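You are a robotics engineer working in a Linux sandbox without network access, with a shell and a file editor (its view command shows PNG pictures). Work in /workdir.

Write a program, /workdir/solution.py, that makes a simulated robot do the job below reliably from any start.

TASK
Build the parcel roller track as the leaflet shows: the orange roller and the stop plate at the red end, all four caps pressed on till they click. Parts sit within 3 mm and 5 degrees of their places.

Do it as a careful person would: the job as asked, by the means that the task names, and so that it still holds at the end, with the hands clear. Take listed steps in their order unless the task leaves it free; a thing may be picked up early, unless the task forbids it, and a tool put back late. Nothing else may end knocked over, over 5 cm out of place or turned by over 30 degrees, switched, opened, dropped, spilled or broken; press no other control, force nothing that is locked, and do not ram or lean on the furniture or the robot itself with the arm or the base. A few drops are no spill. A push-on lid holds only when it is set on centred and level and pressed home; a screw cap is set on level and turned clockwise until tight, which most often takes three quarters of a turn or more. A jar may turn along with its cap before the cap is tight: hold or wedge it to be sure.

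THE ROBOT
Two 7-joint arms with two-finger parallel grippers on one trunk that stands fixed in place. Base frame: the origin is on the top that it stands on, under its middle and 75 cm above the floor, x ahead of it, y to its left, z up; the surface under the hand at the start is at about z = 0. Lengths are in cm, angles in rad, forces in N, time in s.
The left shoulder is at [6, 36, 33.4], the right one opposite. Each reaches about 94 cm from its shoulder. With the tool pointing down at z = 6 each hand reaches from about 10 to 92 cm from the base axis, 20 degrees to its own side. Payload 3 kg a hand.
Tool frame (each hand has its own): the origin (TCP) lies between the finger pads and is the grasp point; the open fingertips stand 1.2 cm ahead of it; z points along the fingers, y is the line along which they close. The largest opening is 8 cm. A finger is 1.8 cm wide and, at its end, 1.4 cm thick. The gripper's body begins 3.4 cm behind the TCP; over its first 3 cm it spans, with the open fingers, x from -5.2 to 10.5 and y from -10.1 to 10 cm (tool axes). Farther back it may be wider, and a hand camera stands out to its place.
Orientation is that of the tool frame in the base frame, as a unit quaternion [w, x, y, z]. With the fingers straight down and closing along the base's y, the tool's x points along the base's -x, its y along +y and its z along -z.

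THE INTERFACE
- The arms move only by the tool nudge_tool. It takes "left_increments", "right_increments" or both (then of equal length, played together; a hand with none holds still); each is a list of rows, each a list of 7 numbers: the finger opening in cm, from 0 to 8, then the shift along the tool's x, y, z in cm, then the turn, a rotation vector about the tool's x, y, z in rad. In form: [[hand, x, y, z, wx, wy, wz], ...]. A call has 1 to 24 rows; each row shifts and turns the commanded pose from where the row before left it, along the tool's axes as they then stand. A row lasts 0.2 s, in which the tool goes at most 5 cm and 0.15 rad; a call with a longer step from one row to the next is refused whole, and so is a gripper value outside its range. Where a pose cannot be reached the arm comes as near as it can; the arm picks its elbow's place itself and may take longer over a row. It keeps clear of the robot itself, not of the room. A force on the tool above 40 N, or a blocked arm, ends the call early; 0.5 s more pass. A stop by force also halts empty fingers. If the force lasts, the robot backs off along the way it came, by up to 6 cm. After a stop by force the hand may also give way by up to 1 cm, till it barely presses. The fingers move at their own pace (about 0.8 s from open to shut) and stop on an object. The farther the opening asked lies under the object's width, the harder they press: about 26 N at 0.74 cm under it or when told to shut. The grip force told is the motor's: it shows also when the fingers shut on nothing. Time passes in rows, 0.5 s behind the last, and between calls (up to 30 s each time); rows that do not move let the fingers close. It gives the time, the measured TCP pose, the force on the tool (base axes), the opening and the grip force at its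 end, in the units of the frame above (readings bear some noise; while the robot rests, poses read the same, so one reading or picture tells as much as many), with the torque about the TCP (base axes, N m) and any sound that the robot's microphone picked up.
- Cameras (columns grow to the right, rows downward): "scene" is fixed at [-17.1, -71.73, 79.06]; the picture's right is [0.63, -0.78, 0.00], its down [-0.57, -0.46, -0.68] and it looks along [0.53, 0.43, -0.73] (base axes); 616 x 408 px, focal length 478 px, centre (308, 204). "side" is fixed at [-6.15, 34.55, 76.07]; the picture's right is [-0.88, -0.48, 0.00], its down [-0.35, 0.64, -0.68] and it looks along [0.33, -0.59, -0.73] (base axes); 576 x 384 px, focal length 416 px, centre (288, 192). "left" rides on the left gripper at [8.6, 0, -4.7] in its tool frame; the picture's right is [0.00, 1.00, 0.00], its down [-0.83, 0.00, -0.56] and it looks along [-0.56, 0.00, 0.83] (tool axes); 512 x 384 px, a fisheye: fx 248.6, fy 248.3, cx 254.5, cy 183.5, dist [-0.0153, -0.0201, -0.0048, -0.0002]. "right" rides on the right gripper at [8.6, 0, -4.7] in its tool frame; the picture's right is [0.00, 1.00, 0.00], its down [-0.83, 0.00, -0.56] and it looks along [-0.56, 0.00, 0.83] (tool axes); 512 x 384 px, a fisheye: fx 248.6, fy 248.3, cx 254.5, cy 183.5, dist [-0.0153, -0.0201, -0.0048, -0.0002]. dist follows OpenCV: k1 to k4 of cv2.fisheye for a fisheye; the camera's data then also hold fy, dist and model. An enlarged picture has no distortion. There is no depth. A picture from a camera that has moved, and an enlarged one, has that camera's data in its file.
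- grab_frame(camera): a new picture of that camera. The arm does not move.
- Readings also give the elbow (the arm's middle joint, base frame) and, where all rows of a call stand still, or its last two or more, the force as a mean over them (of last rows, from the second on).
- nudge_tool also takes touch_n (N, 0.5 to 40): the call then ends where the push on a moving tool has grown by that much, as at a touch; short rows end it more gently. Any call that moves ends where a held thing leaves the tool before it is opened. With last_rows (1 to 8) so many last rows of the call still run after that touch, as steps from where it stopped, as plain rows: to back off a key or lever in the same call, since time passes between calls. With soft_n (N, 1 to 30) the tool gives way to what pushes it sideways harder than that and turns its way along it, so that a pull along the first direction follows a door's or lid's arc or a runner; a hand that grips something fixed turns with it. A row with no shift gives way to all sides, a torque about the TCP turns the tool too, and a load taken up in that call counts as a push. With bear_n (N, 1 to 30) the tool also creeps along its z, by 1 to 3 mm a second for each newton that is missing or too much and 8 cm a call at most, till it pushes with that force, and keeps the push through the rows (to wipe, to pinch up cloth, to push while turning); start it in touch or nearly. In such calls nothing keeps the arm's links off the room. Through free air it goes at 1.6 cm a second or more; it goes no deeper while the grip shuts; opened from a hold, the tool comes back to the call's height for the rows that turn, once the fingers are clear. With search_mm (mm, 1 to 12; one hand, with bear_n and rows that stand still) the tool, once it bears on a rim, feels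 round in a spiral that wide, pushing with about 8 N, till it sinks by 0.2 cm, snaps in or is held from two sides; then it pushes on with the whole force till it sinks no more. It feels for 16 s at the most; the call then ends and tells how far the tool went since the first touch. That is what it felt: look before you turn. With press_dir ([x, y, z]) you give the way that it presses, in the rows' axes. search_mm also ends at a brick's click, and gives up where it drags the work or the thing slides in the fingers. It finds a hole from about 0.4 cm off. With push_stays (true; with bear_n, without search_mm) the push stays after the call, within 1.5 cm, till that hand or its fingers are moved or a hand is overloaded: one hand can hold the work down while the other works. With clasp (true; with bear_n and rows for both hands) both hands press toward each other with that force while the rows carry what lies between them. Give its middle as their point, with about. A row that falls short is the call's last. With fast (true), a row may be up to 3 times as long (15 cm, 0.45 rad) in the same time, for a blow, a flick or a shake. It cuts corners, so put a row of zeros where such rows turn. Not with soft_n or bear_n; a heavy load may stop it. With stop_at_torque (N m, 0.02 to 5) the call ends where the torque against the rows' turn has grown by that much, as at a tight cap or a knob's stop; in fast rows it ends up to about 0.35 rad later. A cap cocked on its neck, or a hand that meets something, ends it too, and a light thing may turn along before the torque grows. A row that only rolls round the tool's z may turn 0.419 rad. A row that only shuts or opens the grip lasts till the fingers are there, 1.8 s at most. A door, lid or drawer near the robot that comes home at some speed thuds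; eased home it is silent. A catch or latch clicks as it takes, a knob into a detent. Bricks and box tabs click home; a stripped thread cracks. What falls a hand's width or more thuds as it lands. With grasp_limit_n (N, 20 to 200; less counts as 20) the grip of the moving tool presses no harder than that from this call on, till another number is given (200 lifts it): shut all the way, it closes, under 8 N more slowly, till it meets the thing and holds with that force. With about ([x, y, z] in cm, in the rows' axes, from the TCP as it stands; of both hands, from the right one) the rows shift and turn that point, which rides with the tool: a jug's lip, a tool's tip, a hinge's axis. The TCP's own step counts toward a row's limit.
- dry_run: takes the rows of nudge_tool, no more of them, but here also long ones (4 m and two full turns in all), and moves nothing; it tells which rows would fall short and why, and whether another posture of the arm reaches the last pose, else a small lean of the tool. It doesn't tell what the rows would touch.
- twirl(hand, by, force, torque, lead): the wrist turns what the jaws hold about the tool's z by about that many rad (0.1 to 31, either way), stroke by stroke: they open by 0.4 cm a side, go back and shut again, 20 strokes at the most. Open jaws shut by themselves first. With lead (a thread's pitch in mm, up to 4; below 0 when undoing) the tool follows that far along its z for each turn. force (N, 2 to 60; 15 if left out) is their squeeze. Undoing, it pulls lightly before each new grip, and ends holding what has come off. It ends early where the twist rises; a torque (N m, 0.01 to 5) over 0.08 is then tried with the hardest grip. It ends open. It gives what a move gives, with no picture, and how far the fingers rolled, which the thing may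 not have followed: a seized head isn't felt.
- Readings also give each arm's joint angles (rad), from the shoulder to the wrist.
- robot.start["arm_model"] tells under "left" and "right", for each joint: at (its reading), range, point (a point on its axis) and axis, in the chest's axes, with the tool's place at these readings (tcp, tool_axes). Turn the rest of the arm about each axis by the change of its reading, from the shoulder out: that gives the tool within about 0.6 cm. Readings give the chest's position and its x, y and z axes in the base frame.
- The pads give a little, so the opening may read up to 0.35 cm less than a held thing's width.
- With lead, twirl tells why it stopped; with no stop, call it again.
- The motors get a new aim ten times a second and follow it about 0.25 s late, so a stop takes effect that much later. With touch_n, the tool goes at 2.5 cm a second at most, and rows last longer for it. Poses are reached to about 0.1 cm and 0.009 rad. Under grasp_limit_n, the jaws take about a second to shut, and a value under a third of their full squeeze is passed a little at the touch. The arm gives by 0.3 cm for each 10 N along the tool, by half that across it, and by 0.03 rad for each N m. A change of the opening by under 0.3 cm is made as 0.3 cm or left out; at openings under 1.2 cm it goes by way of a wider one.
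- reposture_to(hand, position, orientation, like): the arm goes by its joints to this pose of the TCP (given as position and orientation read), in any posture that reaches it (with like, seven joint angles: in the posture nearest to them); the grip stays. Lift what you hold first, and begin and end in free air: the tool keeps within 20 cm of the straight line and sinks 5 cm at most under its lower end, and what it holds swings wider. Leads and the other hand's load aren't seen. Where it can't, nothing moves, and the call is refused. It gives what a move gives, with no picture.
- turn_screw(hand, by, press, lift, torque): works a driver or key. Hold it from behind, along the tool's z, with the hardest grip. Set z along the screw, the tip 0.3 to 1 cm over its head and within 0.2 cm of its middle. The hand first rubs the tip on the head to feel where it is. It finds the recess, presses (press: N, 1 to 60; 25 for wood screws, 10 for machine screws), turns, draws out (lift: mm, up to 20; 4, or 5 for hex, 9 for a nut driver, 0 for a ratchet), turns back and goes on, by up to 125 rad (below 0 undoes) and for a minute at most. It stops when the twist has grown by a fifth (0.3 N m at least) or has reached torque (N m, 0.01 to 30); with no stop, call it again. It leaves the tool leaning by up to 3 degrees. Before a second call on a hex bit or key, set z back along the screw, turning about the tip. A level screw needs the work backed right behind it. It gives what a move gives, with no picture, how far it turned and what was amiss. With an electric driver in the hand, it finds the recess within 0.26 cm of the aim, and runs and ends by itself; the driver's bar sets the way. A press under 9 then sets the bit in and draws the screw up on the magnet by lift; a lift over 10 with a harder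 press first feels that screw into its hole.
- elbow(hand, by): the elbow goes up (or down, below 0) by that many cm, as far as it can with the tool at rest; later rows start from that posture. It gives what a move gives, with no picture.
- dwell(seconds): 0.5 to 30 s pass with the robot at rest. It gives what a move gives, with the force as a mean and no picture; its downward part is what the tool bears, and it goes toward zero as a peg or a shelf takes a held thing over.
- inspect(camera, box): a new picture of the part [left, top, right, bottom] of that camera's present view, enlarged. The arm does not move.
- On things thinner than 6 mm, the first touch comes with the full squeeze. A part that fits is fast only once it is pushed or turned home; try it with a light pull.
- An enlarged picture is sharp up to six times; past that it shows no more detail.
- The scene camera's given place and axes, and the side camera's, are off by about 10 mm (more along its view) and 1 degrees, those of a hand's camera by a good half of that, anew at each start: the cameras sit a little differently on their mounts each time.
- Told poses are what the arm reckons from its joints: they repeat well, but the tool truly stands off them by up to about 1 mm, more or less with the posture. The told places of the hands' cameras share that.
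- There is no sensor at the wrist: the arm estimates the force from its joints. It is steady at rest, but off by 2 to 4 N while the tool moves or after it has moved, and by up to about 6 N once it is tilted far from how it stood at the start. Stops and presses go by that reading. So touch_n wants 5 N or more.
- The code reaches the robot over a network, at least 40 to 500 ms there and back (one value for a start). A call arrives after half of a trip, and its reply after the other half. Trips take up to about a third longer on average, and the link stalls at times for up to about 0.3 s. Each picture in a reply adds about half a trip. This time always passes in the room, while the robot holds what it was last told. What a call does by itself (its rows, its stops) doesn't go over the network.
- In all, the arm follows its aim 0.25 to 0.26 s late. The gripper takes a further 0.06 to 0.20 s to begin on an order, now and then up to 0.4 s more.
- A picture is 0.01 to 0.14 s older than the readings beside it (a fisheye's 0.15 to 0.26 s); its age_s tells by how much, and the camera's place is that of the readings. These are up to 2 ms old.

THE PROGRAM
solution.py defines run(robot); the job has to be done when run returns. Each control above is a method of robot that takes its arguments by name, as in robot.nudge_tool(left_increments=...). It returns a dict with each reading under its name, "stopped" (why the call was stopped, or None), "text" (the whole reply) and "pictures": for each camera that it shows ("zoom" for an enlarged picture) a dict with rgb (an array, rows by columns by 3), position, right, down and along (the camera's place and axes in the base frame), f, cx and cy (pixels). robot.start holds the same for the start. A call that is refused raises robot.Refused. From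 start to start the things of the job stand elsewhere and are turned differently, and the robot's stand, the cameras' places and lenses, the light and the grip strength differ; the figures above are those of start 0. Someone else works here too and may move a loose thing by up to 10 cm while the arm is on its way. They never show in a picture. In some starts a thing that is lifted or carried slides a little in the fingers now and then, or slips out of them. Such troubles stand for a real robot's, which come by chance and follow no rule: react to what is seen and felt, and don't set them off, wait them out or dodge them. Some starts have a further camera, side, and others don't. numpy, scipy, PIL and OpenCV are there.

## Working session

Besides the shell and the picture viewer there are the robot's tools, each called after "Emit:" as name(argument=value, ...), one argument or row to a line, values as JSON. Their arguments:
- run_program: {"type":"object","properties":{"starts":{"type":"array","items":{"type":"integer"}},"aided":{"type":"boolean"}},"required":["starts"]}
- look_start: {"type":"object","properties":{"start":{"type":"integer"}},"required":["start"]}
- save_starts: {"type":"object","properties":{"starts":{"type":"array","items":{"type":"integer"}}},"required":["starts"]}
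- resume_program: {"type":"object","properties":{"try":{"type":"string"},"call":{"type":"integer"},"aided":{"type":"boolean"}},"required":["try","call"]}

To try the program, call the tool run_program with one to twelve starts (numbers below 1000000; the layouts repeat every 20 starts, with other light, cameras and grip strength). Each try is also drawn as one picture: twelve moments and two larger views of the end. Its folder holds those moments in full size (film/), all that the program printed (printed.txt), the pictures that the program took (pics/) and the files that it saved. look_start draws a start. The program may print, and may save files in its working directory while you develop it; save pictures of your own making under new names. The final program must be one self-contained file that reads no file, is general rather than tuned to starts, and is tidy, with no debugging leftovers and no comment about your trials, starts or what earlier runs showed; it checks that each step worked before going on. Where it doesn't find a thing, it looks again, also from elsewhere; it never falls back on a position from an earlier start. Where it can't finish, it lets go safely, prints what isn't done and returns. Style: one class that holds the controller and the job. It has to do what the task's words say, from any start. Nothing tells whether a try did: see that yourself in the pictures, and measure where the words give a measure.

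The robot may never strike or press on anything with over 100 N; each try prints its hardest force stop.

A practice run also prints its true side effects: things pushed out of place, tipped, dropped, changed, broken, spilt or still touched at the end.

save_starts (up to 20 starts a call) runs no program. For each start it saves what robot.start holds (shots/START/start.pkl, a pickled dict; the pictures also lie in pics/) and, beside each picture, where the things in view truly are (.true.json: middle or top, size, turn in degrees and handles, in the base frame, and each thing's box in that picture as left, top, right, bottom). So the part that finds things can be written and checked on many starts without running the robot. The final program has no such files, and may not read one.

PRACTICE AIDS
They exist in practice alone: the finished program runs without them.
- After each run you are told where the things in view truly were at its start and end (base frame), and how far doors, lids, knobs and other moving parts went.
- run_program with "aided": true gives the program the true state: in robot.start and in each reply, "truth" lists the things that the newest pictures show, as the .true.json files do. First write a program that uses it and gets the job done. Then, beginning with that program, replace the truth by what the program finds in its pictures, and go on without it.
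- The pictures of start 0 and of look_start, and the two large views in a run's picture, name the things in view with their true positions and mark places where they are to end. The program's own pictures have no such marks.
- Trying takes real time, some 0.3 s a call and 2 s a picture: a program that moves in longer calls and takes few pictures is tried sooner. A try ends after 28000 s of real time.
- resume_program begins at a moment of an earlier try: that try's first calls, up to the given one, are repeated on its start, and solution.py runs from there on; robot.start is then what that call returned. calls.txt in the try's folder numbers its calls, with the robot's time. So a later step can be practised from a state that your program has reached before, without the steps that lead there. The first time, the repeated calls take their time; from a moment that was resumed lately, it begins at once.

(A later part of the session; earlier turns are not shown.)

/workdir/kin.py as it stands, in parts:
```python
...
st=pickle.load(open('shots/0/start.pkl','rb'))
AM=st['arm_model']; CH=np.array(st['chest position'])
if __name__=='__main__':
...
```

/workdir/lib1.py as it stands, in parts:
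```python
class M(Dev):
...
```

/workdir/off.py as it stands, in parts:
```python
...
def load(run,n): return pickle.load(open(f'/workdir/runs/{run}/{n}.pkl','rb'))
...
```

View /workdir/v/a.png

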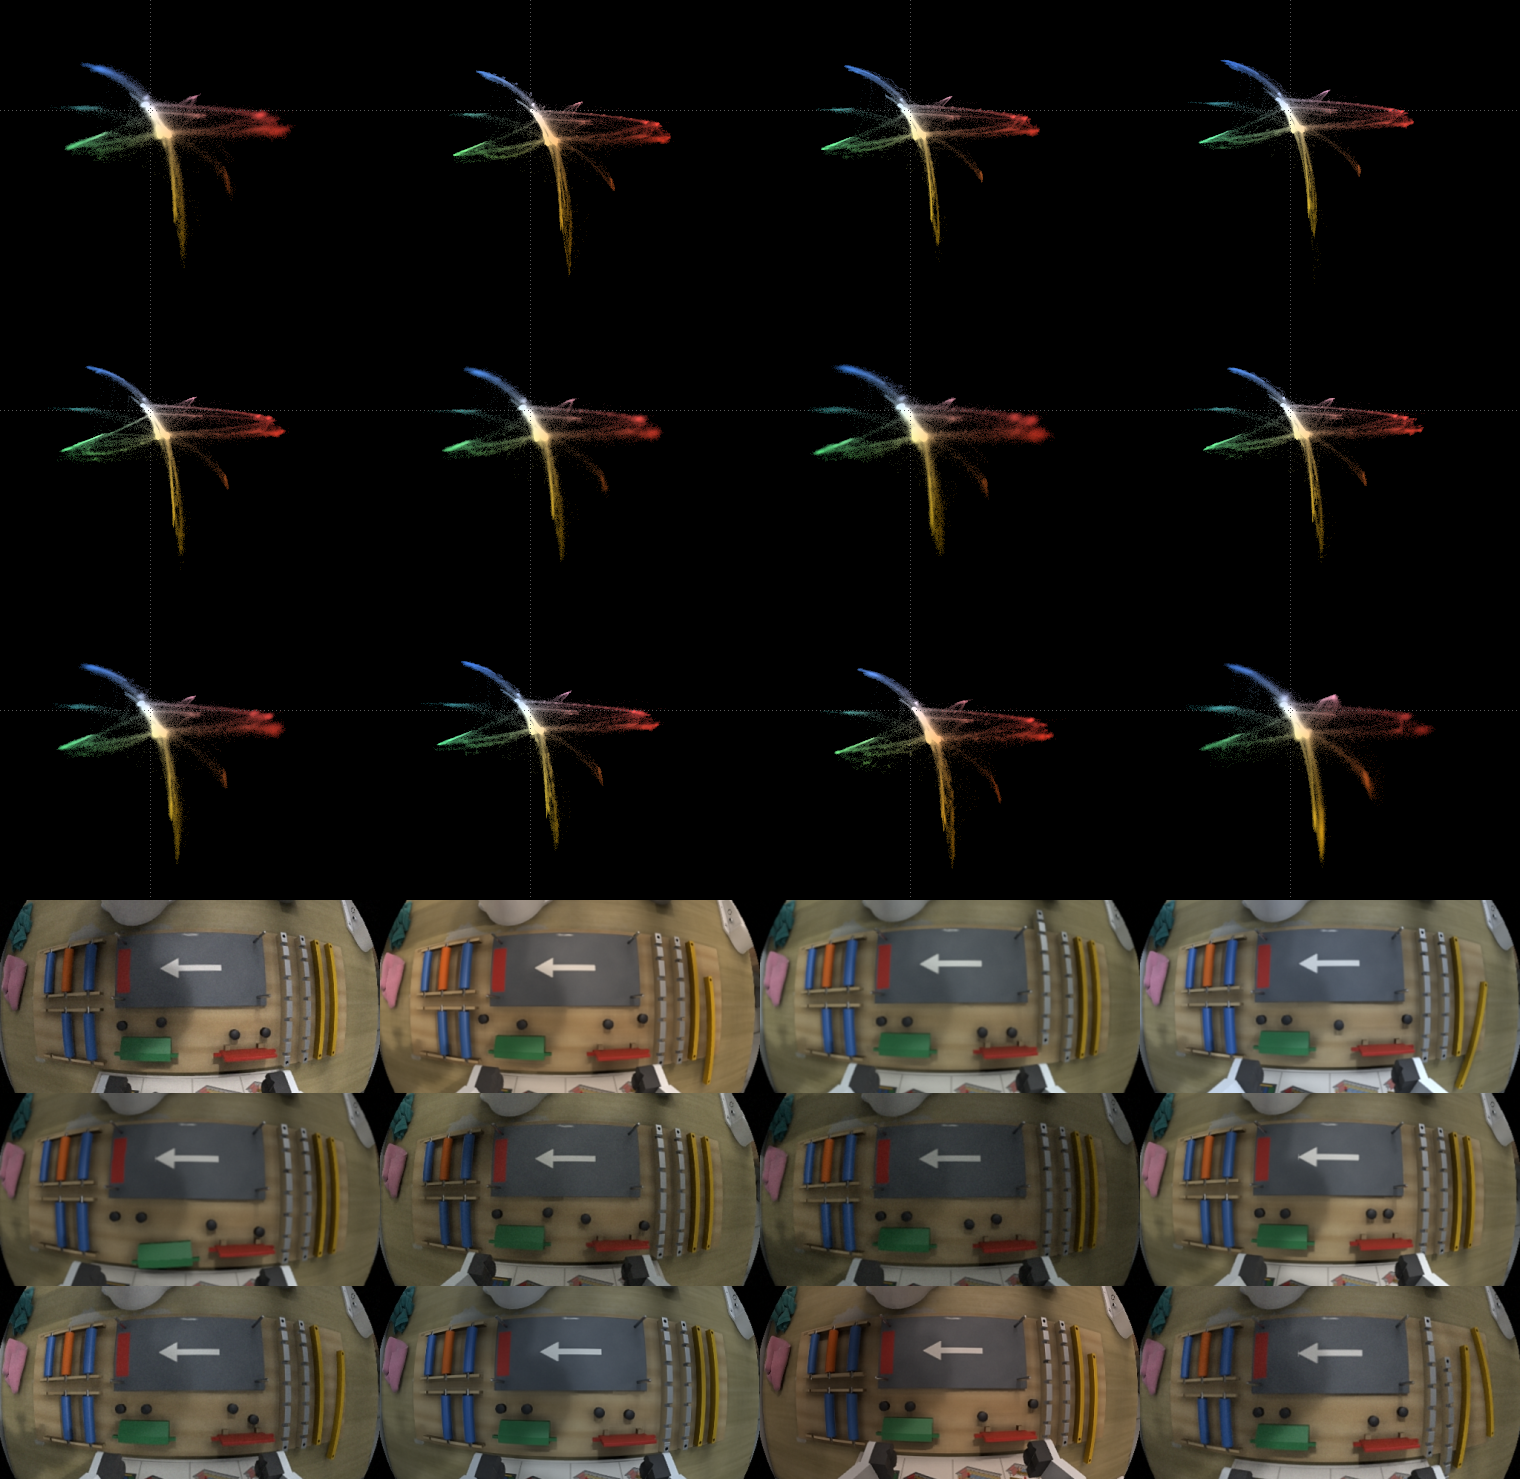

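```bash
mkdir -p /workdir/src; cd /workdir/src; cat > a_geo.py <<'E'
"""Builds the parcel roller track with the right arm and its hand camera.

Every part has a small model made of convex pieces. A part is found by its colour and then
located by fitting the model's edges to the pictures. The same models serve to choose grips
and paths that keep the hand clear. Lengths are in cm and poses are 4 x 4 matrices.
"""
from functools import lru_cache
from itertools import combinations, product
from types import SimpleNamespace as Record

import cv2
import numpy as np
from scipy.optimize import least_squares
from scipy.spatial import ConvexHull
from scipy.spatial.transform import Rotation


# ---------------------------------------------------------------------------------- poses

def motion(step):
    """The pose for a shift and a rotation vector, given as six numbers."""
    pose = np.eye(4)
    pose[:3, 3] = step[:3]
    pose[:3, :3] = Rotation.from_rotvec(step[3:6]).as_matrix()
    return pose


def step_of(pose):
    return np.r_[pose[:3, 3], Rotation.from_matrix(pose[:3, :3]).as_rotvec()]


def shift(x=0.0, y=0.0, z=0.0):
    pose = np.eye(4)
    pose[:3, 3] = x, y, z
    return pose


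def turn(axis, degrees):
    return motion(np.r_[0, 0, 0, np.eye(3)["xyz".index(axis)] * np.radians(degrees)])


def inverse(pose):
    return np.linalg.inv(pose)


def apply(pose, points):
    return np.asarray(points, float) @ pose[:3, :3].T + pose[:3, 3]


def place_of(pose):
    return pose[:3, 3].copy()


def heading(pose):
    """The direction of a pose's x axis seen from above, in degrees."""
    return np.degrees(np.arctan2(pose[1, 0], pose[0, 0]))


def gap(first, second):
    """The distance and the angle (rad) between two poses."""
    step = step_of(inverse(first) @ second)
    return np.linalg.norm(step[:3]), np.linalg.norm(step[3:])


def blend(first, second, share):
    pose = first @ motion(step_of(inverse(first) @ second) * share)
    return pose


def hand_pose(point, yaw=0.0, pitch=0.0, roll=0.0):
    """A tool pose; with no angles the fingers point down and close along y."""
    return shift(*point) @ turn("z", yaw) @ turn("y", pitch) @ turn("x", roll) @ turn("y", 180)


# --------------------------------------------------------------------------------- shapes

def piece(corners, colour=None):
    """A convex piece: its corners and the planes of its faces."""
    corners = np.array(corners, float)
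    planes = ConvexHull(corners).equations
    _, distinct = np.unique(np.round(planes, 4) + 0.0, axis=0, return_index=True)
    return Record(corners=corners, planes=planes[distinct], colour=colour)


def box(xs, ys, zs, colour=None):
    return piece(list(product(xs, ys, zs)), colour)


def circle(radius, sides=24):
    angles = 2 * np.pi * (np.arange(sides) + 0.5) / sides
    radius = radius * (1 + np.pi ** 2 / (3 * sides ** 2))
    return np.c_[radius * np.cos(angles), radius * np.sin(angles)]


def post(x, y, rings, colour=None, sides=24):
    """An upright round piece through rings of (height, radius)."""
    return piece([(x + a, y + b, z) for z, r in rings for a, b in circle(r, sides)], colour)


def rod(xs, radius, colour=None, sides=24):
    return piece([(x, a, b) for x in xs for a, b in circle(radius, sides)], colour)


def depth_in(solid, points):
    """How far points lie outside a piece; below zero inside."""
    return (points @ solid.planes[:, :3].T + solid.planes[:, 3]).max(axis=1)


def along(start, end, spacing):
    count = int(np.ceil(np.linalg.norm(end - start) / spacing))
    points = start + ((np.arange(count) + 0.5) / count)[:, None] * (end - start)
    return points, (end - start) / np.linalg.norm(end - start)


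def make_shape(pieces, marks=(), spacing=0.2):
    """Samples the outer edges of the pieces and of the marks (outline, normal, colour)."""
    rows = []
    for solid in pieces:
        on_face = np.abs(solid.planes[:, :3] @ solid.corners.T + solid.planes[:, 3:]) < 1e-4
        for a, b in combinations(range(len(on_face)), 2):
            ends = solid.corners[on_face[a] & on_face[b]]
            if len(ends) != 2:
                continue
            points, tangent = along(ends[0], ends[1], spacing)
            one, two = solid.planes[a, :3], solid.planes[b, :3]
            for other in pieces:
                for lift in (0.02 * one - 0.01 * two, 0.02 * two - 0.01 * one):
                    if other is not solid:
                        points = points[depth_in(other, points + lift) > 0]
            rows += [(p, tangent, one, two, one + two, one @ two < 0.87, solid.colour or "")
                     for p in points]
    for outline, normal, colour in marks:
        outline = np.array(outline, float)
        for start, end in zip(outline, np.roll(outline, -1, axis=0)):
            points, tangent = along(start, end, spacing)
            outward = np.cross(tangent, normal)
            rows += [(p, tangent, normal, normal, outward, True, colour) for p in points]
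    names = "points", "tangents", "one", "two", "outward", "sharp", "colours"
    corners = np.vstack([solid.corners for solid in pieces])
    low, high = corners.min(axis=0), corners.max(axis=0)
    return Record(pieces=pieces, corners=corners, bounds=box(*zip(low, high)),
                  **{name: np.array(column) for name, column in zip(names, zip(*rows))})


RAIL_GAP = 5.9          # from the middle of the bed to each row of pins
PIN_REACH = 13.4        # from the middle of a rail to each hole
PIN_TOP = 6.2           # above the bed
BED_THICKNESS = 0.8
SLOTS = (-11.6, -8.6, -4.3, 0.0, 4.3, 8.6, 11.6)
UP = np.array([0.0, 0.0, 1.0])


def holes(z):
    """The two holes of a rail or bar, as marks on its face at that height."""
    side = np.sign(z)
    return [([(x + a, side * b, z) for a, b in circle(0.41, 16)], side * UP, "")
            for x in (-PIN_REACH, PIN_REACH)]


def bed_shape():
    """The origin is the middle of the top, and x points to the red end."""
    pieces = [box((-15.5, 15.5), (-7.56, 7.56), (-BED_THICKNESS, 0), "grey")]
    for x, y in product((-PIN_REACH, PIN_REACH), (-RAIL_GAP, RAIL_GAP)):
        pieces.append(post(x, y, [(0, 0.3), (PIN_TOP - 0.4, 0.3), (PIN_TOP, 0.15)], sides=16))
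    arrow = [(6.05, 0), (2.37, 2.04), (2.37, 0.58), (-6, 0.58), (-6, -0.58), (2.37, -0.58),
             (2.37, -2.04)]
    patch = [(12.2, -4.6), (15, -4.6), (15, 4.6), (12.2, 4.6)]
    return make_shape(pieces, [([(x, y, 0) for x, y in arrow], UP, "grey"),
                               ([(x, y, 0) for x, y in patch], UP, "red")])


def rail_shape():
    pieces = [box((-14.3, 14.3), (-0.7, 0.7), (-1.4, 0.2), "grey")]
    walls = [-14.3] + [slot + side for slot in SLOTS for side in (-0.38, 0.38)] + [14.3]
    for a, b in zip(walls[::2], walls[1::2]):
        top = (a + 0.11 * (a > -14), b - 0.11 * (b < 14))
        outline = [(a, 0.2), (b, 0.2), (top[0], 1.4), (top[1], 1.4)]
        outline += [(x, 1.12) for x in (a, b) if abs(x) < 14]
        pieces.append(piece([(x, y, z) for x, z in outline for y in (-0.7, 0.7)], "grey"))
    return make_shape(pieces, holes(1.4) + holes(-1.4))


def bar_shape():
    return make_shape([box((-14.3, 14.3), (-0.7, 0.7), (-1.1, 1.1), "yellow")],
                      holes(1.1) + holes(-1.1))


def roller_shape(colour):
    return make_shape([rod((-5, 5), 1.25, colour), rod((-6.4, 6.4), 0.3, sides=12)])


def plate_shape():
    return make_shape([box((-5, 5), (-0.3, 0.3), (-3.1, 3.1), "red"),
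                       box((-6.4, 6.4), (-0.3, 0.3), (-1.45, -0.45), "red")])


def ramp_shape():
    """The low side is at -y."""
    outline = [(-2.1, -1.55), (2.1, -1.55), (2.1, 1.55), (0.6, 1.55), (-2.1, -0.15)]
    return make_shape([piece([(x, y, z) for x in (-5, 5) for y, z in outline], "green"),
                       box((-6.4, 6.4), (0.8, 1.4), (0.15, 1.11), "green")])


def cap_shape():
    return make_shape([post(0, 0, [(-0.85, 1.0), (0.85, 1.0)], "black")])


def leaflet_shape():
    """A card that leans back toward +y from its foot along the x axis."""
    outline = [(0, 0), (0.5, 0), (14.1, 26.5), (14.6, 26.5)]
    return make_shape([piece([(x, y, z) for x in (-21, 21) for y, z in outline], "grey")],
                      spacing=0.5)


@lru_cache(maxsize=None)
def gripper_shape(opening):
    """The fingers and the gripper's body, in the tool frame."""
    pieces = [piece([(x * w, y, z) for x in (-1, 1) for y in (-10.1, 10.1)
                     for w, z in ((1.9, -3.4), (2.4, -7), (3.2, -10))]),
              box((-5.2, -2), (-1.4, 1.4), (-10, -4.7))]
    for side in (-1, 1):
        inner = opening / 2
        pieces.append(box((-0.9, 0.9), (side * inner, side * (inner + 1.4)), (-0.6, 1.2)))
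        pieces.append(piece([(x, side * (inner + y), z) for x in (-1.05, 1.05)
                             for y, z in ((0.1, -0.6), (1.5, -0.6), (2.6, -2.4), (2.6, -3.4),
                                          (0.1, -3.4))]))
    return make_shape(pieces, spacing=0.5)


WRIST = make_shape([box((2, 10.5), (-2, 2), (-9, -3.4)),
                    post(0, 0, [(-10, 4.5), (-16, 6), (-27, 6)], sides=12)], spacing=1.0)


def thing(shape, pose, **more):
    return Record(shape=shape, pose=pose, **more)


def crosses(solid, starts, rays, grow):
    outside = starts @ solid.planes[:, :3].T + solid.planes[:, 3] - grow
    rate = rays @ solid.planes[:, :3].T + 1e-9
    share = -outside / rate
    return np.where(rate < 0, share, 0).max(axis=1) < np.where(rate > 0, share, 1).min(axis=1)


def hidden(eye, points, things, grow):
    """Which points lie behind the things, each grown by a margin."""
    result = np.zeros(len(points), bool)
    for item in things:
        back = inverse(item.pose)
        starts = apply(back, points)
        rays = apply(back, eye) - starts
        near = np.flatnonzero(crosses(item.shape.bounds, starts, rays, grow))
        for solid in item.shape.pieces if len(near) else ():
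            result[near] |= crosses(solid, starts[near], rays[near], grow)
    return result
E
cat > b_vis.py <<'E'


# ------------------------------------------------------------------------------- pictures

# Colour classes in log chromaticity: direction (degrees), its tolerance, least strength.
HUES = {"red": (-10, 18, 0.55), "orange": (-49, 15, 0.65), "yellow": (-79, 14, 0.68),
        "green": (-149, 22, 0.33), "blue": (135, 25, 0.3)}


def chroma(rgb):
    logs = np.log(rgb + 4)
    return np.stack([logs[..., 0] - logs[..., 1], logs[..., 2] - logs[..., 1]], axis=-1)


def white_of(rgb):
    """The colour of white things (gripper, paper) in a picture."""
    pixels = rgb.reshape(-1, 3)
    pixels = pixels[pixels.max(axis=1) < 250]
    least = pixels.min(axis=1)
    return np.median(pixels[least > np.percentile(least, 93)], axis=0)


def ramp_up(value, middle, width):
    return np.clip(0.5 + (value - middle) / width, 0, 1)


def likeness(rgb, colour, white):
    """How well pixels match a colour class, from 0 to 1."""
    tint = chroma(rgb) - chroma(white)
    strength = np.linalg.norm(tint, axis=-1)
    if colour in HUES:
        direction, tolerance, least = HUES[colour]
        angle = np.degrees(np.arctan2(tint[..., 1], tint[..., 0]))
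        off = np.abs((angle - direction + 180) % 360 - 180)
        return ramp_up(strength, least, 0.2) * ramp_up(-off, -tolerance, 10)
    plain = ramp_up(tint[..., 1], -0.14, 0.12) * ramp_up(-strength, -0.33, 0.12)
    if colour == "black":
        light = rgb.mean(axis=-1) / white.mean()
        return ramp_up(tint[..., 1], -0.2, 0.12) * ramp_up(-strength, -0.33, 0.12) \
            * ramp_up(-light, -0.36, 0.14)
    return plain


def make_view(picture, hand, opening, mount, white=None):
    """A picture with its camera pose, corrected for how the camera sits on its mount."""
    told = np.eye(4)
    told[:3] = np.array([picture[key] for key in ("right", "down", "along", "position")]).T
    told[:3, :3] = Rotation.from_matrix(told[:3, :3]).as_matrix()
    rgb = cv2.GaussianBlur(np.asarray(picture["rgb"], np.float32), (0, 0), 0.8)
    return Record(rgb=rgb, told=told, pose=told @ mount, hand=hand,
                  gripper=thing(gripper_shape(round(opening, 1)), hand),
                  focal=np.array([picture["f"], picture.get("fy", picture["f"])]),
                  centre=np.array([picture["cx"], picture["cy"]]),
                  bend=picture["dist"] if picture.get("model") == "fisheye" else None,
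                  white=white_of(rgb) if white is None else white)


def project(view, points, pose=None):
    local = apply(inverse(view.pose if pose is None else pose), points)
    if view.bend is None:
        flat = local[:, :2] / np.maximum(local[:, 2:], 1e-3)
    else:
        radius = np.linalg.norm(local[:, :2], axis=1) + 1e-9
        angle = np.arctan2(radius, local[:, 2])
        bent = angle * np.polyval([*view.bend[::-1], 1], np.minimum(angle, 1.3) ** 2)
        flat = local[:, :2] * (bent / radius)[:, None]
    return view.centre + view.focal * flat


def in_picture(view, pixels, border=4):
    height, width = view.rgb.shape[:2]
    inside = ((pixels >= border) & (pixels < np.array([width, height]) - border)).all(axis=1)
    if view.bend is not None:
        inside &= np.linalg.norm(pixels - view.centre, axis=1) < 0.98 * view.focal[0]
    return inside


def colours_at(view, pixels):
    """Samples the picture at a two-dimensional array of pixel places."""
    return cv2.remap(view.rgb, pixels.astype(np.float32), None, cv2.INTER_LINEAR,
                     borderMode=cv2.BORDER_REPLICATE)


def visible_edges(view, body, others, limit=450):
    """Edge samples of the body that the view shows: outlines, creases and marks."""
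    eye = place_of(view.pose)
    found = []
    for item in body:
        shape, axes = item.shape, item.pose[:3, :3].T
        sight = apply(inverse(item.pose), eye) - shape.points
        sight /= np.linalg.norm(sight, axis=1, keepdims=True)
        one, two = (shape.one * sight).sum(axis=1), (shape.two * sight).sum(axis=1)
        outline = (one > 0) != (two > 0)
        keep = outline | (shape.sharp & (one > 0.1) & (two > 0.1))
        found.append((apply(item.pose, shape.points[keep]), shape.tangents[keep] @ axes,
                      shape.outward[keep] @ axes, shape.colours[keep], outline[keep]))
    points, tangents, outward, colours, outline = map(np.concatenate, zip(*found))
    pixels = project(view, points)
    keep = np.flatnonzero(in_picture(view, pixels))
    keep = keep[~hidden(eye, points[keep], body, -0.02)]
    keep = keep[~hidden(eye, points[keep], [view.gripper, *others], 0.08)]
    if len(keep) > limit:
        keep = keep[np.linspace(0, len(keep) - 1, limit).astype(int)]
    points, pixels = points[keep], pixels[keep]
    slopes = np.stack([project(view, points + 0.01 * axis) - pixels for axis in np.eye(3)], 2) / 0.01
    run = np.einsum("nij,nj->ni", slopes, tangents[keep])
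    normals = np.c_[-run[:, 1], run[:, 0]] / (np.linalg.norm(run, axis=1, keepdims=True) + 1e-9)
    pull = np.einsum("ni,nij->nj", normals, slopes)
    side = np.where((pull * outward[keep]).sum(axis=1) < 0, -1, 1)[:, None]
    return Record(points=points, pixels=pixels, normals=normals * side, pull=pull * side,
                  colours=colours[keep], outline=outline[keep])


def edge_candidates(view, edges, reach, count=4):
    """The likeliest edges along each sample's normal: their offsets (px) and weights."""
    steps = np.arange(-np.ceil(reach) - 3, np.ceil(reach) + 3.1, 0.5)
    line = edges.pixels[:, None] + steps[:, None] * edges.normals[:, None]
    aside = 1.2 * edges.normals[:, None, ::-1] * [-1, 1]
    profile = sum(colours_at(view, line + k * aside) for k in (-1, 0, 1)) / 3
    contrast = np.linalg.norm(profile[:, 4:] - profile[:, :-4], axis=2)
    before, here, after = contrast[:, 3:-5], contrast[:, 4:-4], contrast[:, 5:-3]
    weights = here ** 2 / (here ** 2 + (5 + 0.06 * profile[:, 6:-6].mean(axis=2)) ** 2)
    weights *= (here > before) & (here >= after) & (weights > 0.15)
    for colour in set(edges.colours) - {""}:
        rows = edges.colours == colour
        weights[rows] *= 0.15 + 0.85 * likeness(profile[rows, 1:-11], colour, view.white)
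    offsets = steps[6:-6] + 0.25 * (before - after) / np.minimum(before - 2 * here + after, -1e-6)
    best = np.argsort(-weights, axis=1)[:, :count]
    weights = np.take_along_axis(weights, best, 1)
    return np.take_along_axis(offsets, best, 1) * (weights > 0), weights


def consensus(rates, offsets, weights, prior, starts, blurs):
    """Climbs from each start to the step that most edges agree on; returns the best one."""
    def agreement(steps, blur):
        misses = offsets - (steps @ rates.T)[:, :, None]
        return weights * np.exp(-0.5 * (misses / blur) ** 2)

    def merit(steps, blur):
        votes = np.log(agreement(steps, blur).max(axis=2) + 0.15).sum(axis=1)
        return votes - ((steps - prior) ** 2).sum(axis=1)

    steps = starts[np.argsort(-merit(starts, blurs[0]))[:24]]
    for blur in blurs:
        agree = agreement(steps, blur)
        total = (agree.sum(axis=2) + 0.15) * max(1.0, blur) ** 2
        normal = (rates.T * (agree.sum(axis=2) / total)[:, None]) @ rates + np.eye(len(prior))
        right = ((agree * offsets).sum(axis=2) / total) @ rates + prior
        steps = np.linalg.solve(normal, right[:, :, None])[:, :, 0]
    best = np.argmax(merit(steps, blurs[-1]))
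    return steps[best], agreement(steps[best:best + 1], blurs[-1])[0]


def fit(views, body, others, spread, frame=None):
    """Moves a rigid group of things so that its edges meet those in the views.

    `spread` tells how uncertain the pose is, as shifts and turns in the axes of `frame`
    (by default the base axes at the first thing). The result holds the correcting motion,
    the first thing's new pose, the share of edges that were found and the matches.
    """
    frame = shift(*place_of(body[0].pose)) if frame is None else frame
    scale = np.r_[spread, 0.25]                 # the last one: outlines seem grown by blur (px)
    random = np.random.default_rng(0)
    state, result = np.zeros(7), Record(move=np.eye(4), pose=body[0].pose, support=0.0, seen=0)
    for wide in (1.0, 0.3, 0.0):
        moved = [thing(item.shape, result.move @ item.pose) for item in body]
        pivot = apply(result.move, place_of(frame))
        found = []
        for view in views:
            edges = visible_edges(view, moved, others)
            if len(edges.points) < 8:
                continue
            rates = np.c_[edges.pull @ frame[:3, :3],
                          np.cross(edges.points - pivot, edges.pull) @ frame[:3, :3],
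                          edges.outline] * scale
            reach = min(2.2 * wide * np.percentile(np.linalg.norm(rates, axis=1), 90), 40) + 3
            offsets, weights = edge_candidates(view, edges, reach)
            offsets -= (edges.outline * state[6] * scale[6])[:, None]
            found.append(Record(view=view, edges=edges, rates=rates, offsets=offsets,
                                weights=weights, reach=reach))
        if not found:
            return result
        rates, offsets, weights = (np.vstack([getattr(f, key) for f in found])
                                   for key in ("rates", "offsets", "weights"))
        starts = wide * random.normal(size=(int(400 * wide) + 1, 7))
        starts[0] = 0
        first = max(1.2, np.mean([f.reach for f in found]) / 6)
        blurs = np.r_[np.geomspace(first, 1.0, 8), 0.8, 0.8]
        step, agree = consensus(rates, offsets, weights, -state, starts, blurs)
        state += step
        matched = apply(inverse(result.pose), np.vstack([f.edges.points for f in found]))
        result.move = frame @ motion(state[:6] * scale[:6]) @ inverse(frame)
        result.pose = result.move @ body[0].pose
    outline = np.concatenate([f.edges.outline for f in found])
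    offset = np.take_along_axis(offsets, agree.argmax(axis=1)[:, None], 1) + \
        (outline * state[6] * scale[6])[:, None]
    normals = np.vstack([f.edges.normals for f in found])
    good = agree.max(axis=1) > 0.15
    pixels = np.vstack([f.edges.pixels for f in found]) + offset * normals
    result.matches = Record(points=matched[good], pixels=pixels[good], normals=normals[good])
    result.support, result.seen = good[outline].mean() if outline.any() else 0.0, len(good)
    return result


def calibrate(views, matches, bed_pose):
    """Finds how the camera sits on its mount, and where the bed lies, from several views."""
    wobble = np.array([0.04, 0.04, 0.04, 0.001, 0.001, 0.001])   # of the told poses
    spread = np.r_[0.6, 0.6, 0.6, 0.02, 0.02, 0.02, 2, 2, 0.3, 0.001, 0.001, 0.1]

    def misses(state):
        mount, bed = motion(state[:6] * spread[:6]), bed_pose @ motion(state[6:12] * spread[6:])
        rows = []
        for view, match, error in zip(views, matches, state[12:].reshape(-1, 6)):
            pixels = project(view, apply(bed, match.points), view.told @ mount @ motion(error * wobble))
            miss = ((pixels - match.pixels) * match.normals).sum(axis=1)
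            rows.append(miss / (1 + miss ** 2) ** 0.25)
        return np.concatenate([*rows, state])

    state = least_squares(misses, np.zeros(12 + 6 * len(views)), method="lm").x
    return motion(state[:6] * spread[:6]), bed_pose @ motion(state[6:12] * spread[6:])
E
cd ..; cat > vt.py <<'E'
import pickle,glob,os,sys,time
exec(open('/workdir/src/a_geo.py').read()+open('/workdir/src/b_vis.py').read())
np.set_printoptions(precision=3,suppress=True,linewidth=200)
def ld(run,n,mount=np.eye(4),white=None,op=8):
    p=pickle.load(open(f'/workdir/runs/{run}/{n}.pkl','rb')); H=np.eye(4); H[:3,3],H[:3,:3]=p['right_pose']
    return make_view(p,H,op,mount,white)
def tr(run,n): return pickle.load(open(f'/workdir/runs/{run}/{n}.truth','rb'))
def show(view,bodies,others=(),sc=1,col=(255,0,255),gam=.7):
    im=cv2.resize(np.clip((view.rgb/255)**gam*255,0,255).astype(np.uint8),None,fx=sc,fy=sc,interpolation=cv2.INTER_CUBIC)
    for b in bodies:
        e=visible_edges(view,[b],[o for o in others if o is not b],5000)
        for u,v in (e.pixels+.5)*sc-.5: im[int(round(v)),int(round(u))]=col
    return im
def save(name,ims,cols):
    h=max(i.shape[0] for i in ims);w=max(i.shape[1] for i in ims); M=np.zeros((h*((len(ims)+cols-1)//cols),w*cols,3),np.uint8)
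    for k,i in enumerate(ims): M[k//cols*h:k//cols*h+i.shape[0],k%cols*w:k%cols*w+i.shape[1]]=i
    cv2.imwrite('/workdir/v/'+name+'.png',M[:,:,::-1])
RUNS=['012_start%d'%i for i in (2,3,4,5,7,8,9,10,11,12)]+['011_start1']
BED=bed_shape(); BP=shift(23.6,-24,1.4)@turn('z',-90)
E
cat > t.py <<'E'
from vt import *
cal={}
for run in RUNS:
    t0=time.time(); white=ld(run,'survey').white; mount=np.eye(4); bp=BP
    for it in range(2):
        V=[ld(run,'cal%d'%i,mount,white) for i in range(6)]
        F=[fit([v],[thing(BED,bp)],[],(.8,.8,.5,.015,.015,.02) if it==0 else (.1,.1,.1,.003,.003,.003)) for v in V]
        mount,bp=calibrate(V,[f.matches for f in F],bp)
    print(run,white.round(),np.round([f.support for f in F],2),step_of(mount),step_of(inverse(BP)@bp),round(time.time()-t0,1))
    cal[run]=(mount,bp,white)
pickle.dump(cal,open('cal.pkl','wb'))
V=[ld(run,'cal%d'%i,mount,white) for i in range(6)]
save('a',[show(v,[thing(BED,bp)]) for v in V],3)
E
python t.py
```

```text
012_start2 [205. 198. 192.] [0.91 0.88 0.98 0.89 0.88 0.95] [-0.415 -0.64  -0.04  -0.001  0.003  0.019] [ 0.034 -0.16   0.004 -0.002 -0.003 -0.002] 1.3
012_start3 [199. 187. 178.] [0.81 0.88 0.89 0.86 0.85 0.92] [ 0.02  -0.196 -0.387  0.002  0.018 -0.002] [ 0.039  0.082  0.022 -0.001 -0.004  0.006] 1.3
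012_start4 [173. 177. 178.] [0.83 0.84 0.84 0.82 0.79 0.86] [ 0.286 -0.009  0.367 -0.007 -0.015  0.013] [-0.123 -0.05  -0.006  0.001 -0.003 -0.008] 1.2
012_start5 [195. 204. 216.] [0.85 0.89 0.91 0.85 0.87 0.93] [ 0.184  0.041 -0.457 -0.015 -0.001  0.011] [-0.155 -0.083 -0.012  0.001 -0.003 -0.002] 1.1
012_start7 [156. 156. 152.] [0.78 0.86 0.89 0.85 0.8  0.91] [ 0.452  0.042  1.333  0.009  0.003 -0.006] [ 0.039  0.05   0.012 -0.002 -0.002 -0.003] 1.1
012_start8 [137. 140. 137.] [0.88 0.9  0.87 0.92 0.83 0.95] [ 0.615 -0.16  -0.573 -0.009  0.007 -0.003] [-0.046 -0.197 -0.056 -0.001 -0.002 -0.003] 1.1
012_start9 [113. 116. 115.] [0.82 0.9  0.91 0.88 0.84 0.91] [-0.091 -0.024  0.167  0.003 -0.     0.015] [-0.058  0.06  -0.007 -0.003 -0.001 -0.002] 1.0
012_start10 [192. 189. 183.] [0.82 0.86 0.92 0.89 0.87 0.92] [-0.183 -0.047 -0.433 -0.009  0.007  0.005] [-0.07  -0.139 -0.014  0.    -0.002 -0.004] 1.0
012_start11 [163. 167. 171.] [0.86 0.88 0.92 0.9  0.85 0.92] [ 0.051 -0.234 -0.254 -0.004 -0.006  0.014] [-0.036 -0.145  0.04  -0.003 -0.003 -0.009] 1.2
012_start12 [153. 159. 163.] [0.9  0.92 0.97 0.9  0.87 0.93] [-0.137 -0.203  0.191 -0.001 -0.005  0.005] [ 0.074 -0.047  0.024  0.    -0.003 -0.005] 1.2
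011_start1 [194. 176. 169.] [0.93 0.91 0.94 0.9  0.89 0.96] [-0.698  0.36  -0.563  0.003 -0.003  0.005] [-0.144 -0.102 -0.072  0.    -0.    -0.005] 1.1
```

View /workdir/v/a.png

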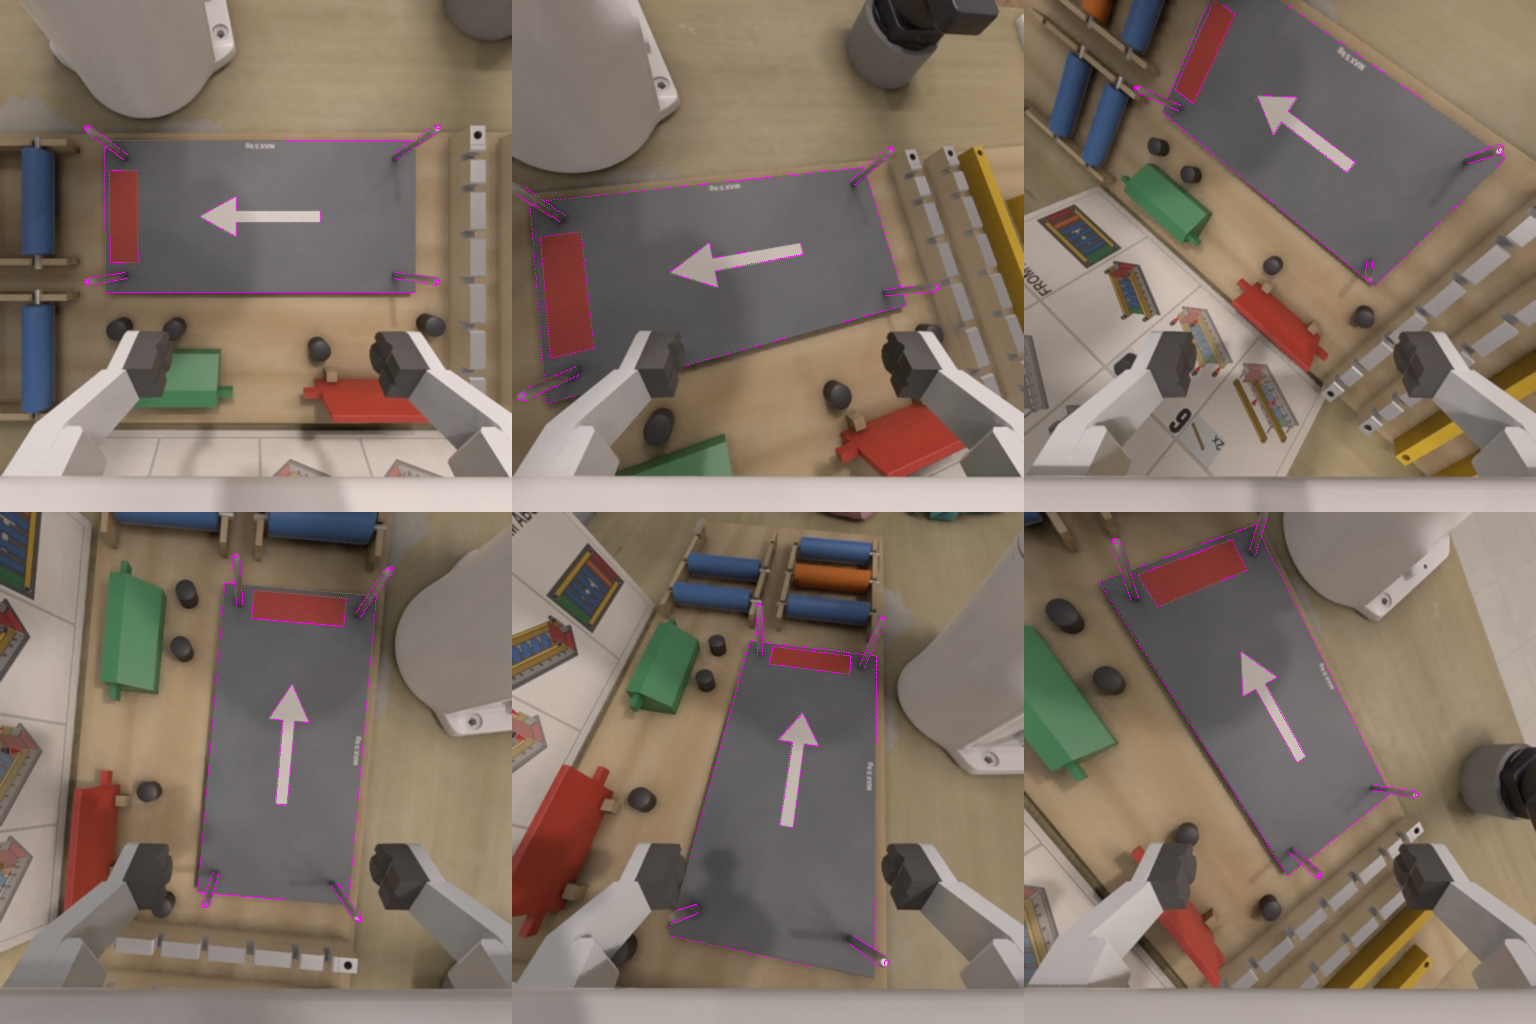

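```bash
cd /workdir; cat > t.py <<'E'
from vt import *
cal=pickle.load(open('cal.pkl','rb'))
print([t for t in tr(RUNS[0],'cal0') if 'bed' in t['name'] or 'board' in t['name'] or 'leaf' in t['name']])
D=[]
for run in RUNS:
    mount,bp,white=cal[run]
    V=[ld(run,'cal%d'%i,mount,white) for i in range(6)]
    D.append((V,[fit([v],[thing(BED,bp)],[],(.1,.1,.1,.003,.003,.003)).matches for v in V],mount,bp))
names='tip sh tail hw sw r0 r1 rw L pu pv ptop pr pru1 v0'.split()
def deform(P,g):
    P=P.copy(); x,y,z=P.T.copy(); sx,sy=np.sign(x),np.sign(y)
    pin=(abs(abs(x)-13.4)<.35)&(abs(abs(y)-5.9)<.35); out=(abs(x)>15.45)|(abs(y)>7.5); pat=~pin&~out&(x>12); ar=~pin&~out&~pat
    P[pin,0]+=(sx*g[9]+g[13]+(x-sx*13.4)*g[12]/.3)[pin];P[pin,1]+=(sy*g[10]+(y-sy*5.9)*g[12]/.3)[pin];P[pin,2]+=(z/6.2*g[11])[pin]
    P[out,0]+=(x/15.5*g[8])[out]; P[out,1]+=(y/7.56*g[14])[out]
    P[pat,0]+=np.interp(x,[12.2,15],g[5:7])[pat]; P[pat,1]+=(y/4.6*g[7])[pat]
    P[ar,0]+=np.interp(x,[-6,2.37,6.05],[g[2],g[1],g[0]])[ar]; P[ar,1]+=np.where(x<2.36,sy*g[4],y/2.04*g[3])[ar]
    return P
G=[]
for (V,Ms,mount,bp),run in zip(D,RUNS):
    def res(s):
        rows=[]; b=bp@motion(np.r_[s[6:9],s[9:12]*.01]); m=mount@motion(np.r_[s[:3],s[3:6]*.01])
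        for v,M,e in zip(V,Ms,s[28:].reshape(-1,6)):
            px=(project(v,apply(b,deform(M.points,s[12:27])),v.told@m@motion(e*[.04,.04,.04,.001,.001,.001]))-v.centre)*(1+s[27]*.01)+v.centre
            r=((px-M.pixels)*M.normals).sum(1); rows.append(r/(1+(r/.3)**2)**.25/.4)
        return np.concatenate(rows+[s[28:],s[12:27]/.2,s[27:28]/.01,[(step_of(inverse(BP)@b)[2])/.05]])
    s=least_squares(res,np.zeros(64),method='lm').x; G.append(s[12:27])
    print(run,step_of(inverse(BP)@bp@motion(np.r_[s[6:9],s[9:12]*.01])),np.median(abs(res(s)))*.4,s[28:].reshape(-1,6).std(0))
print(dict(zip(names,np.mean(G,0).round(3).tolist())));print(np.std(G,0))
E
python t.py
```

```text
[{'name': 'track board', 'centre': [29.8, -24.0, 1.3], 'size': [86.0, 30.0, 2.6], 'yaw': -90.0, 'tilt': 0, 'foot_top_z': [0.0, 2.6]}]
012_start2 [ 0.068 -0.151  0.019 -0.004 -0.002  0.002] 0.1263278915804286 [0.272 0.25  0.506 0.382 0.492 0.161]
012_start3 [ 0.041  0.085  0.017 -0.001 -0.004  0.008] 0.13720911950449458 [0.627 1.06  0.901 0.473 0.838 0.536]
012_start4 [-0.104 -0.026  0.019 -0.001 -0.002 -0.003] 0.13345415187100929 [0.441 0.479 0.624 0.287 0.423 0.536]
012_start5 [-0.145 -0.061  0.007 -0.002 -0.002  0.002] 0.1368954879165378 [0.378 0.274 0.665 0.439 0.511 0.347]
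012_start7 [ 0.058  0.057  0.01  -0.003  0.    -0.001] 0.13509297358367026 [0.532 0.334 0.361 0.306 0.996 0.373]
012_start8 [-0.031 -0.184 -0.001 -0.006 -0.001 -0.001] 0.12145494633528396 [0.28  0.315 0.357 0.247 0.576 0.326]
012_start9 [-0.068  0.065  0.02  -0.004 -0.001  0.   ] 0.15045650409428643 [0.496 0.651 0.356 0.493 0.836 0.459]
012_start10 [-0.051 -0.117  0.015 -0.002 -0.001 -0.001] 0.13045518946465862 [0.422 0.592 0.424 0.481 0.683 0.64 ]
012_start11 [-0.038 -0.133  0.025 -0.005 -0.004 -0.004] 0.15023981370056838 [0.402 0.542 0.568 0.495 0.725 0.372]
012_start12 [ 0.106 -0.015  0.029 -0.003 -0.002 -0.   ] 0.13733534554574206 [0.591 0.302 0.528 0.431 0.611 0.374]
011_start1 [-0.116 -0.079  0.006 -0.002  0.002  0.001] 0.11898563995759515 [0.088 0.436 0.622 0.524 0.352 0.376]
{'tip': 0.039, 'sh': 0.019, 'tail': -0.007, 'hw': 0.008, 'sw': 0.005, 'r0': 0.024, 'r1': 0.036, 'rw': 0.011, 'L': -0.009, 'pu': 0.015, 'pv': -0.071, 'ptop': -0.073, 'pr': -0.006, 'pru1': 0.003, 'v0': 0.004}
[0.022 0.014 0.012 0.011 0.007 0.019 0.021 0.004 0.021 0.019 0.008 0.012 0.003 0.013 0.01 ]
```

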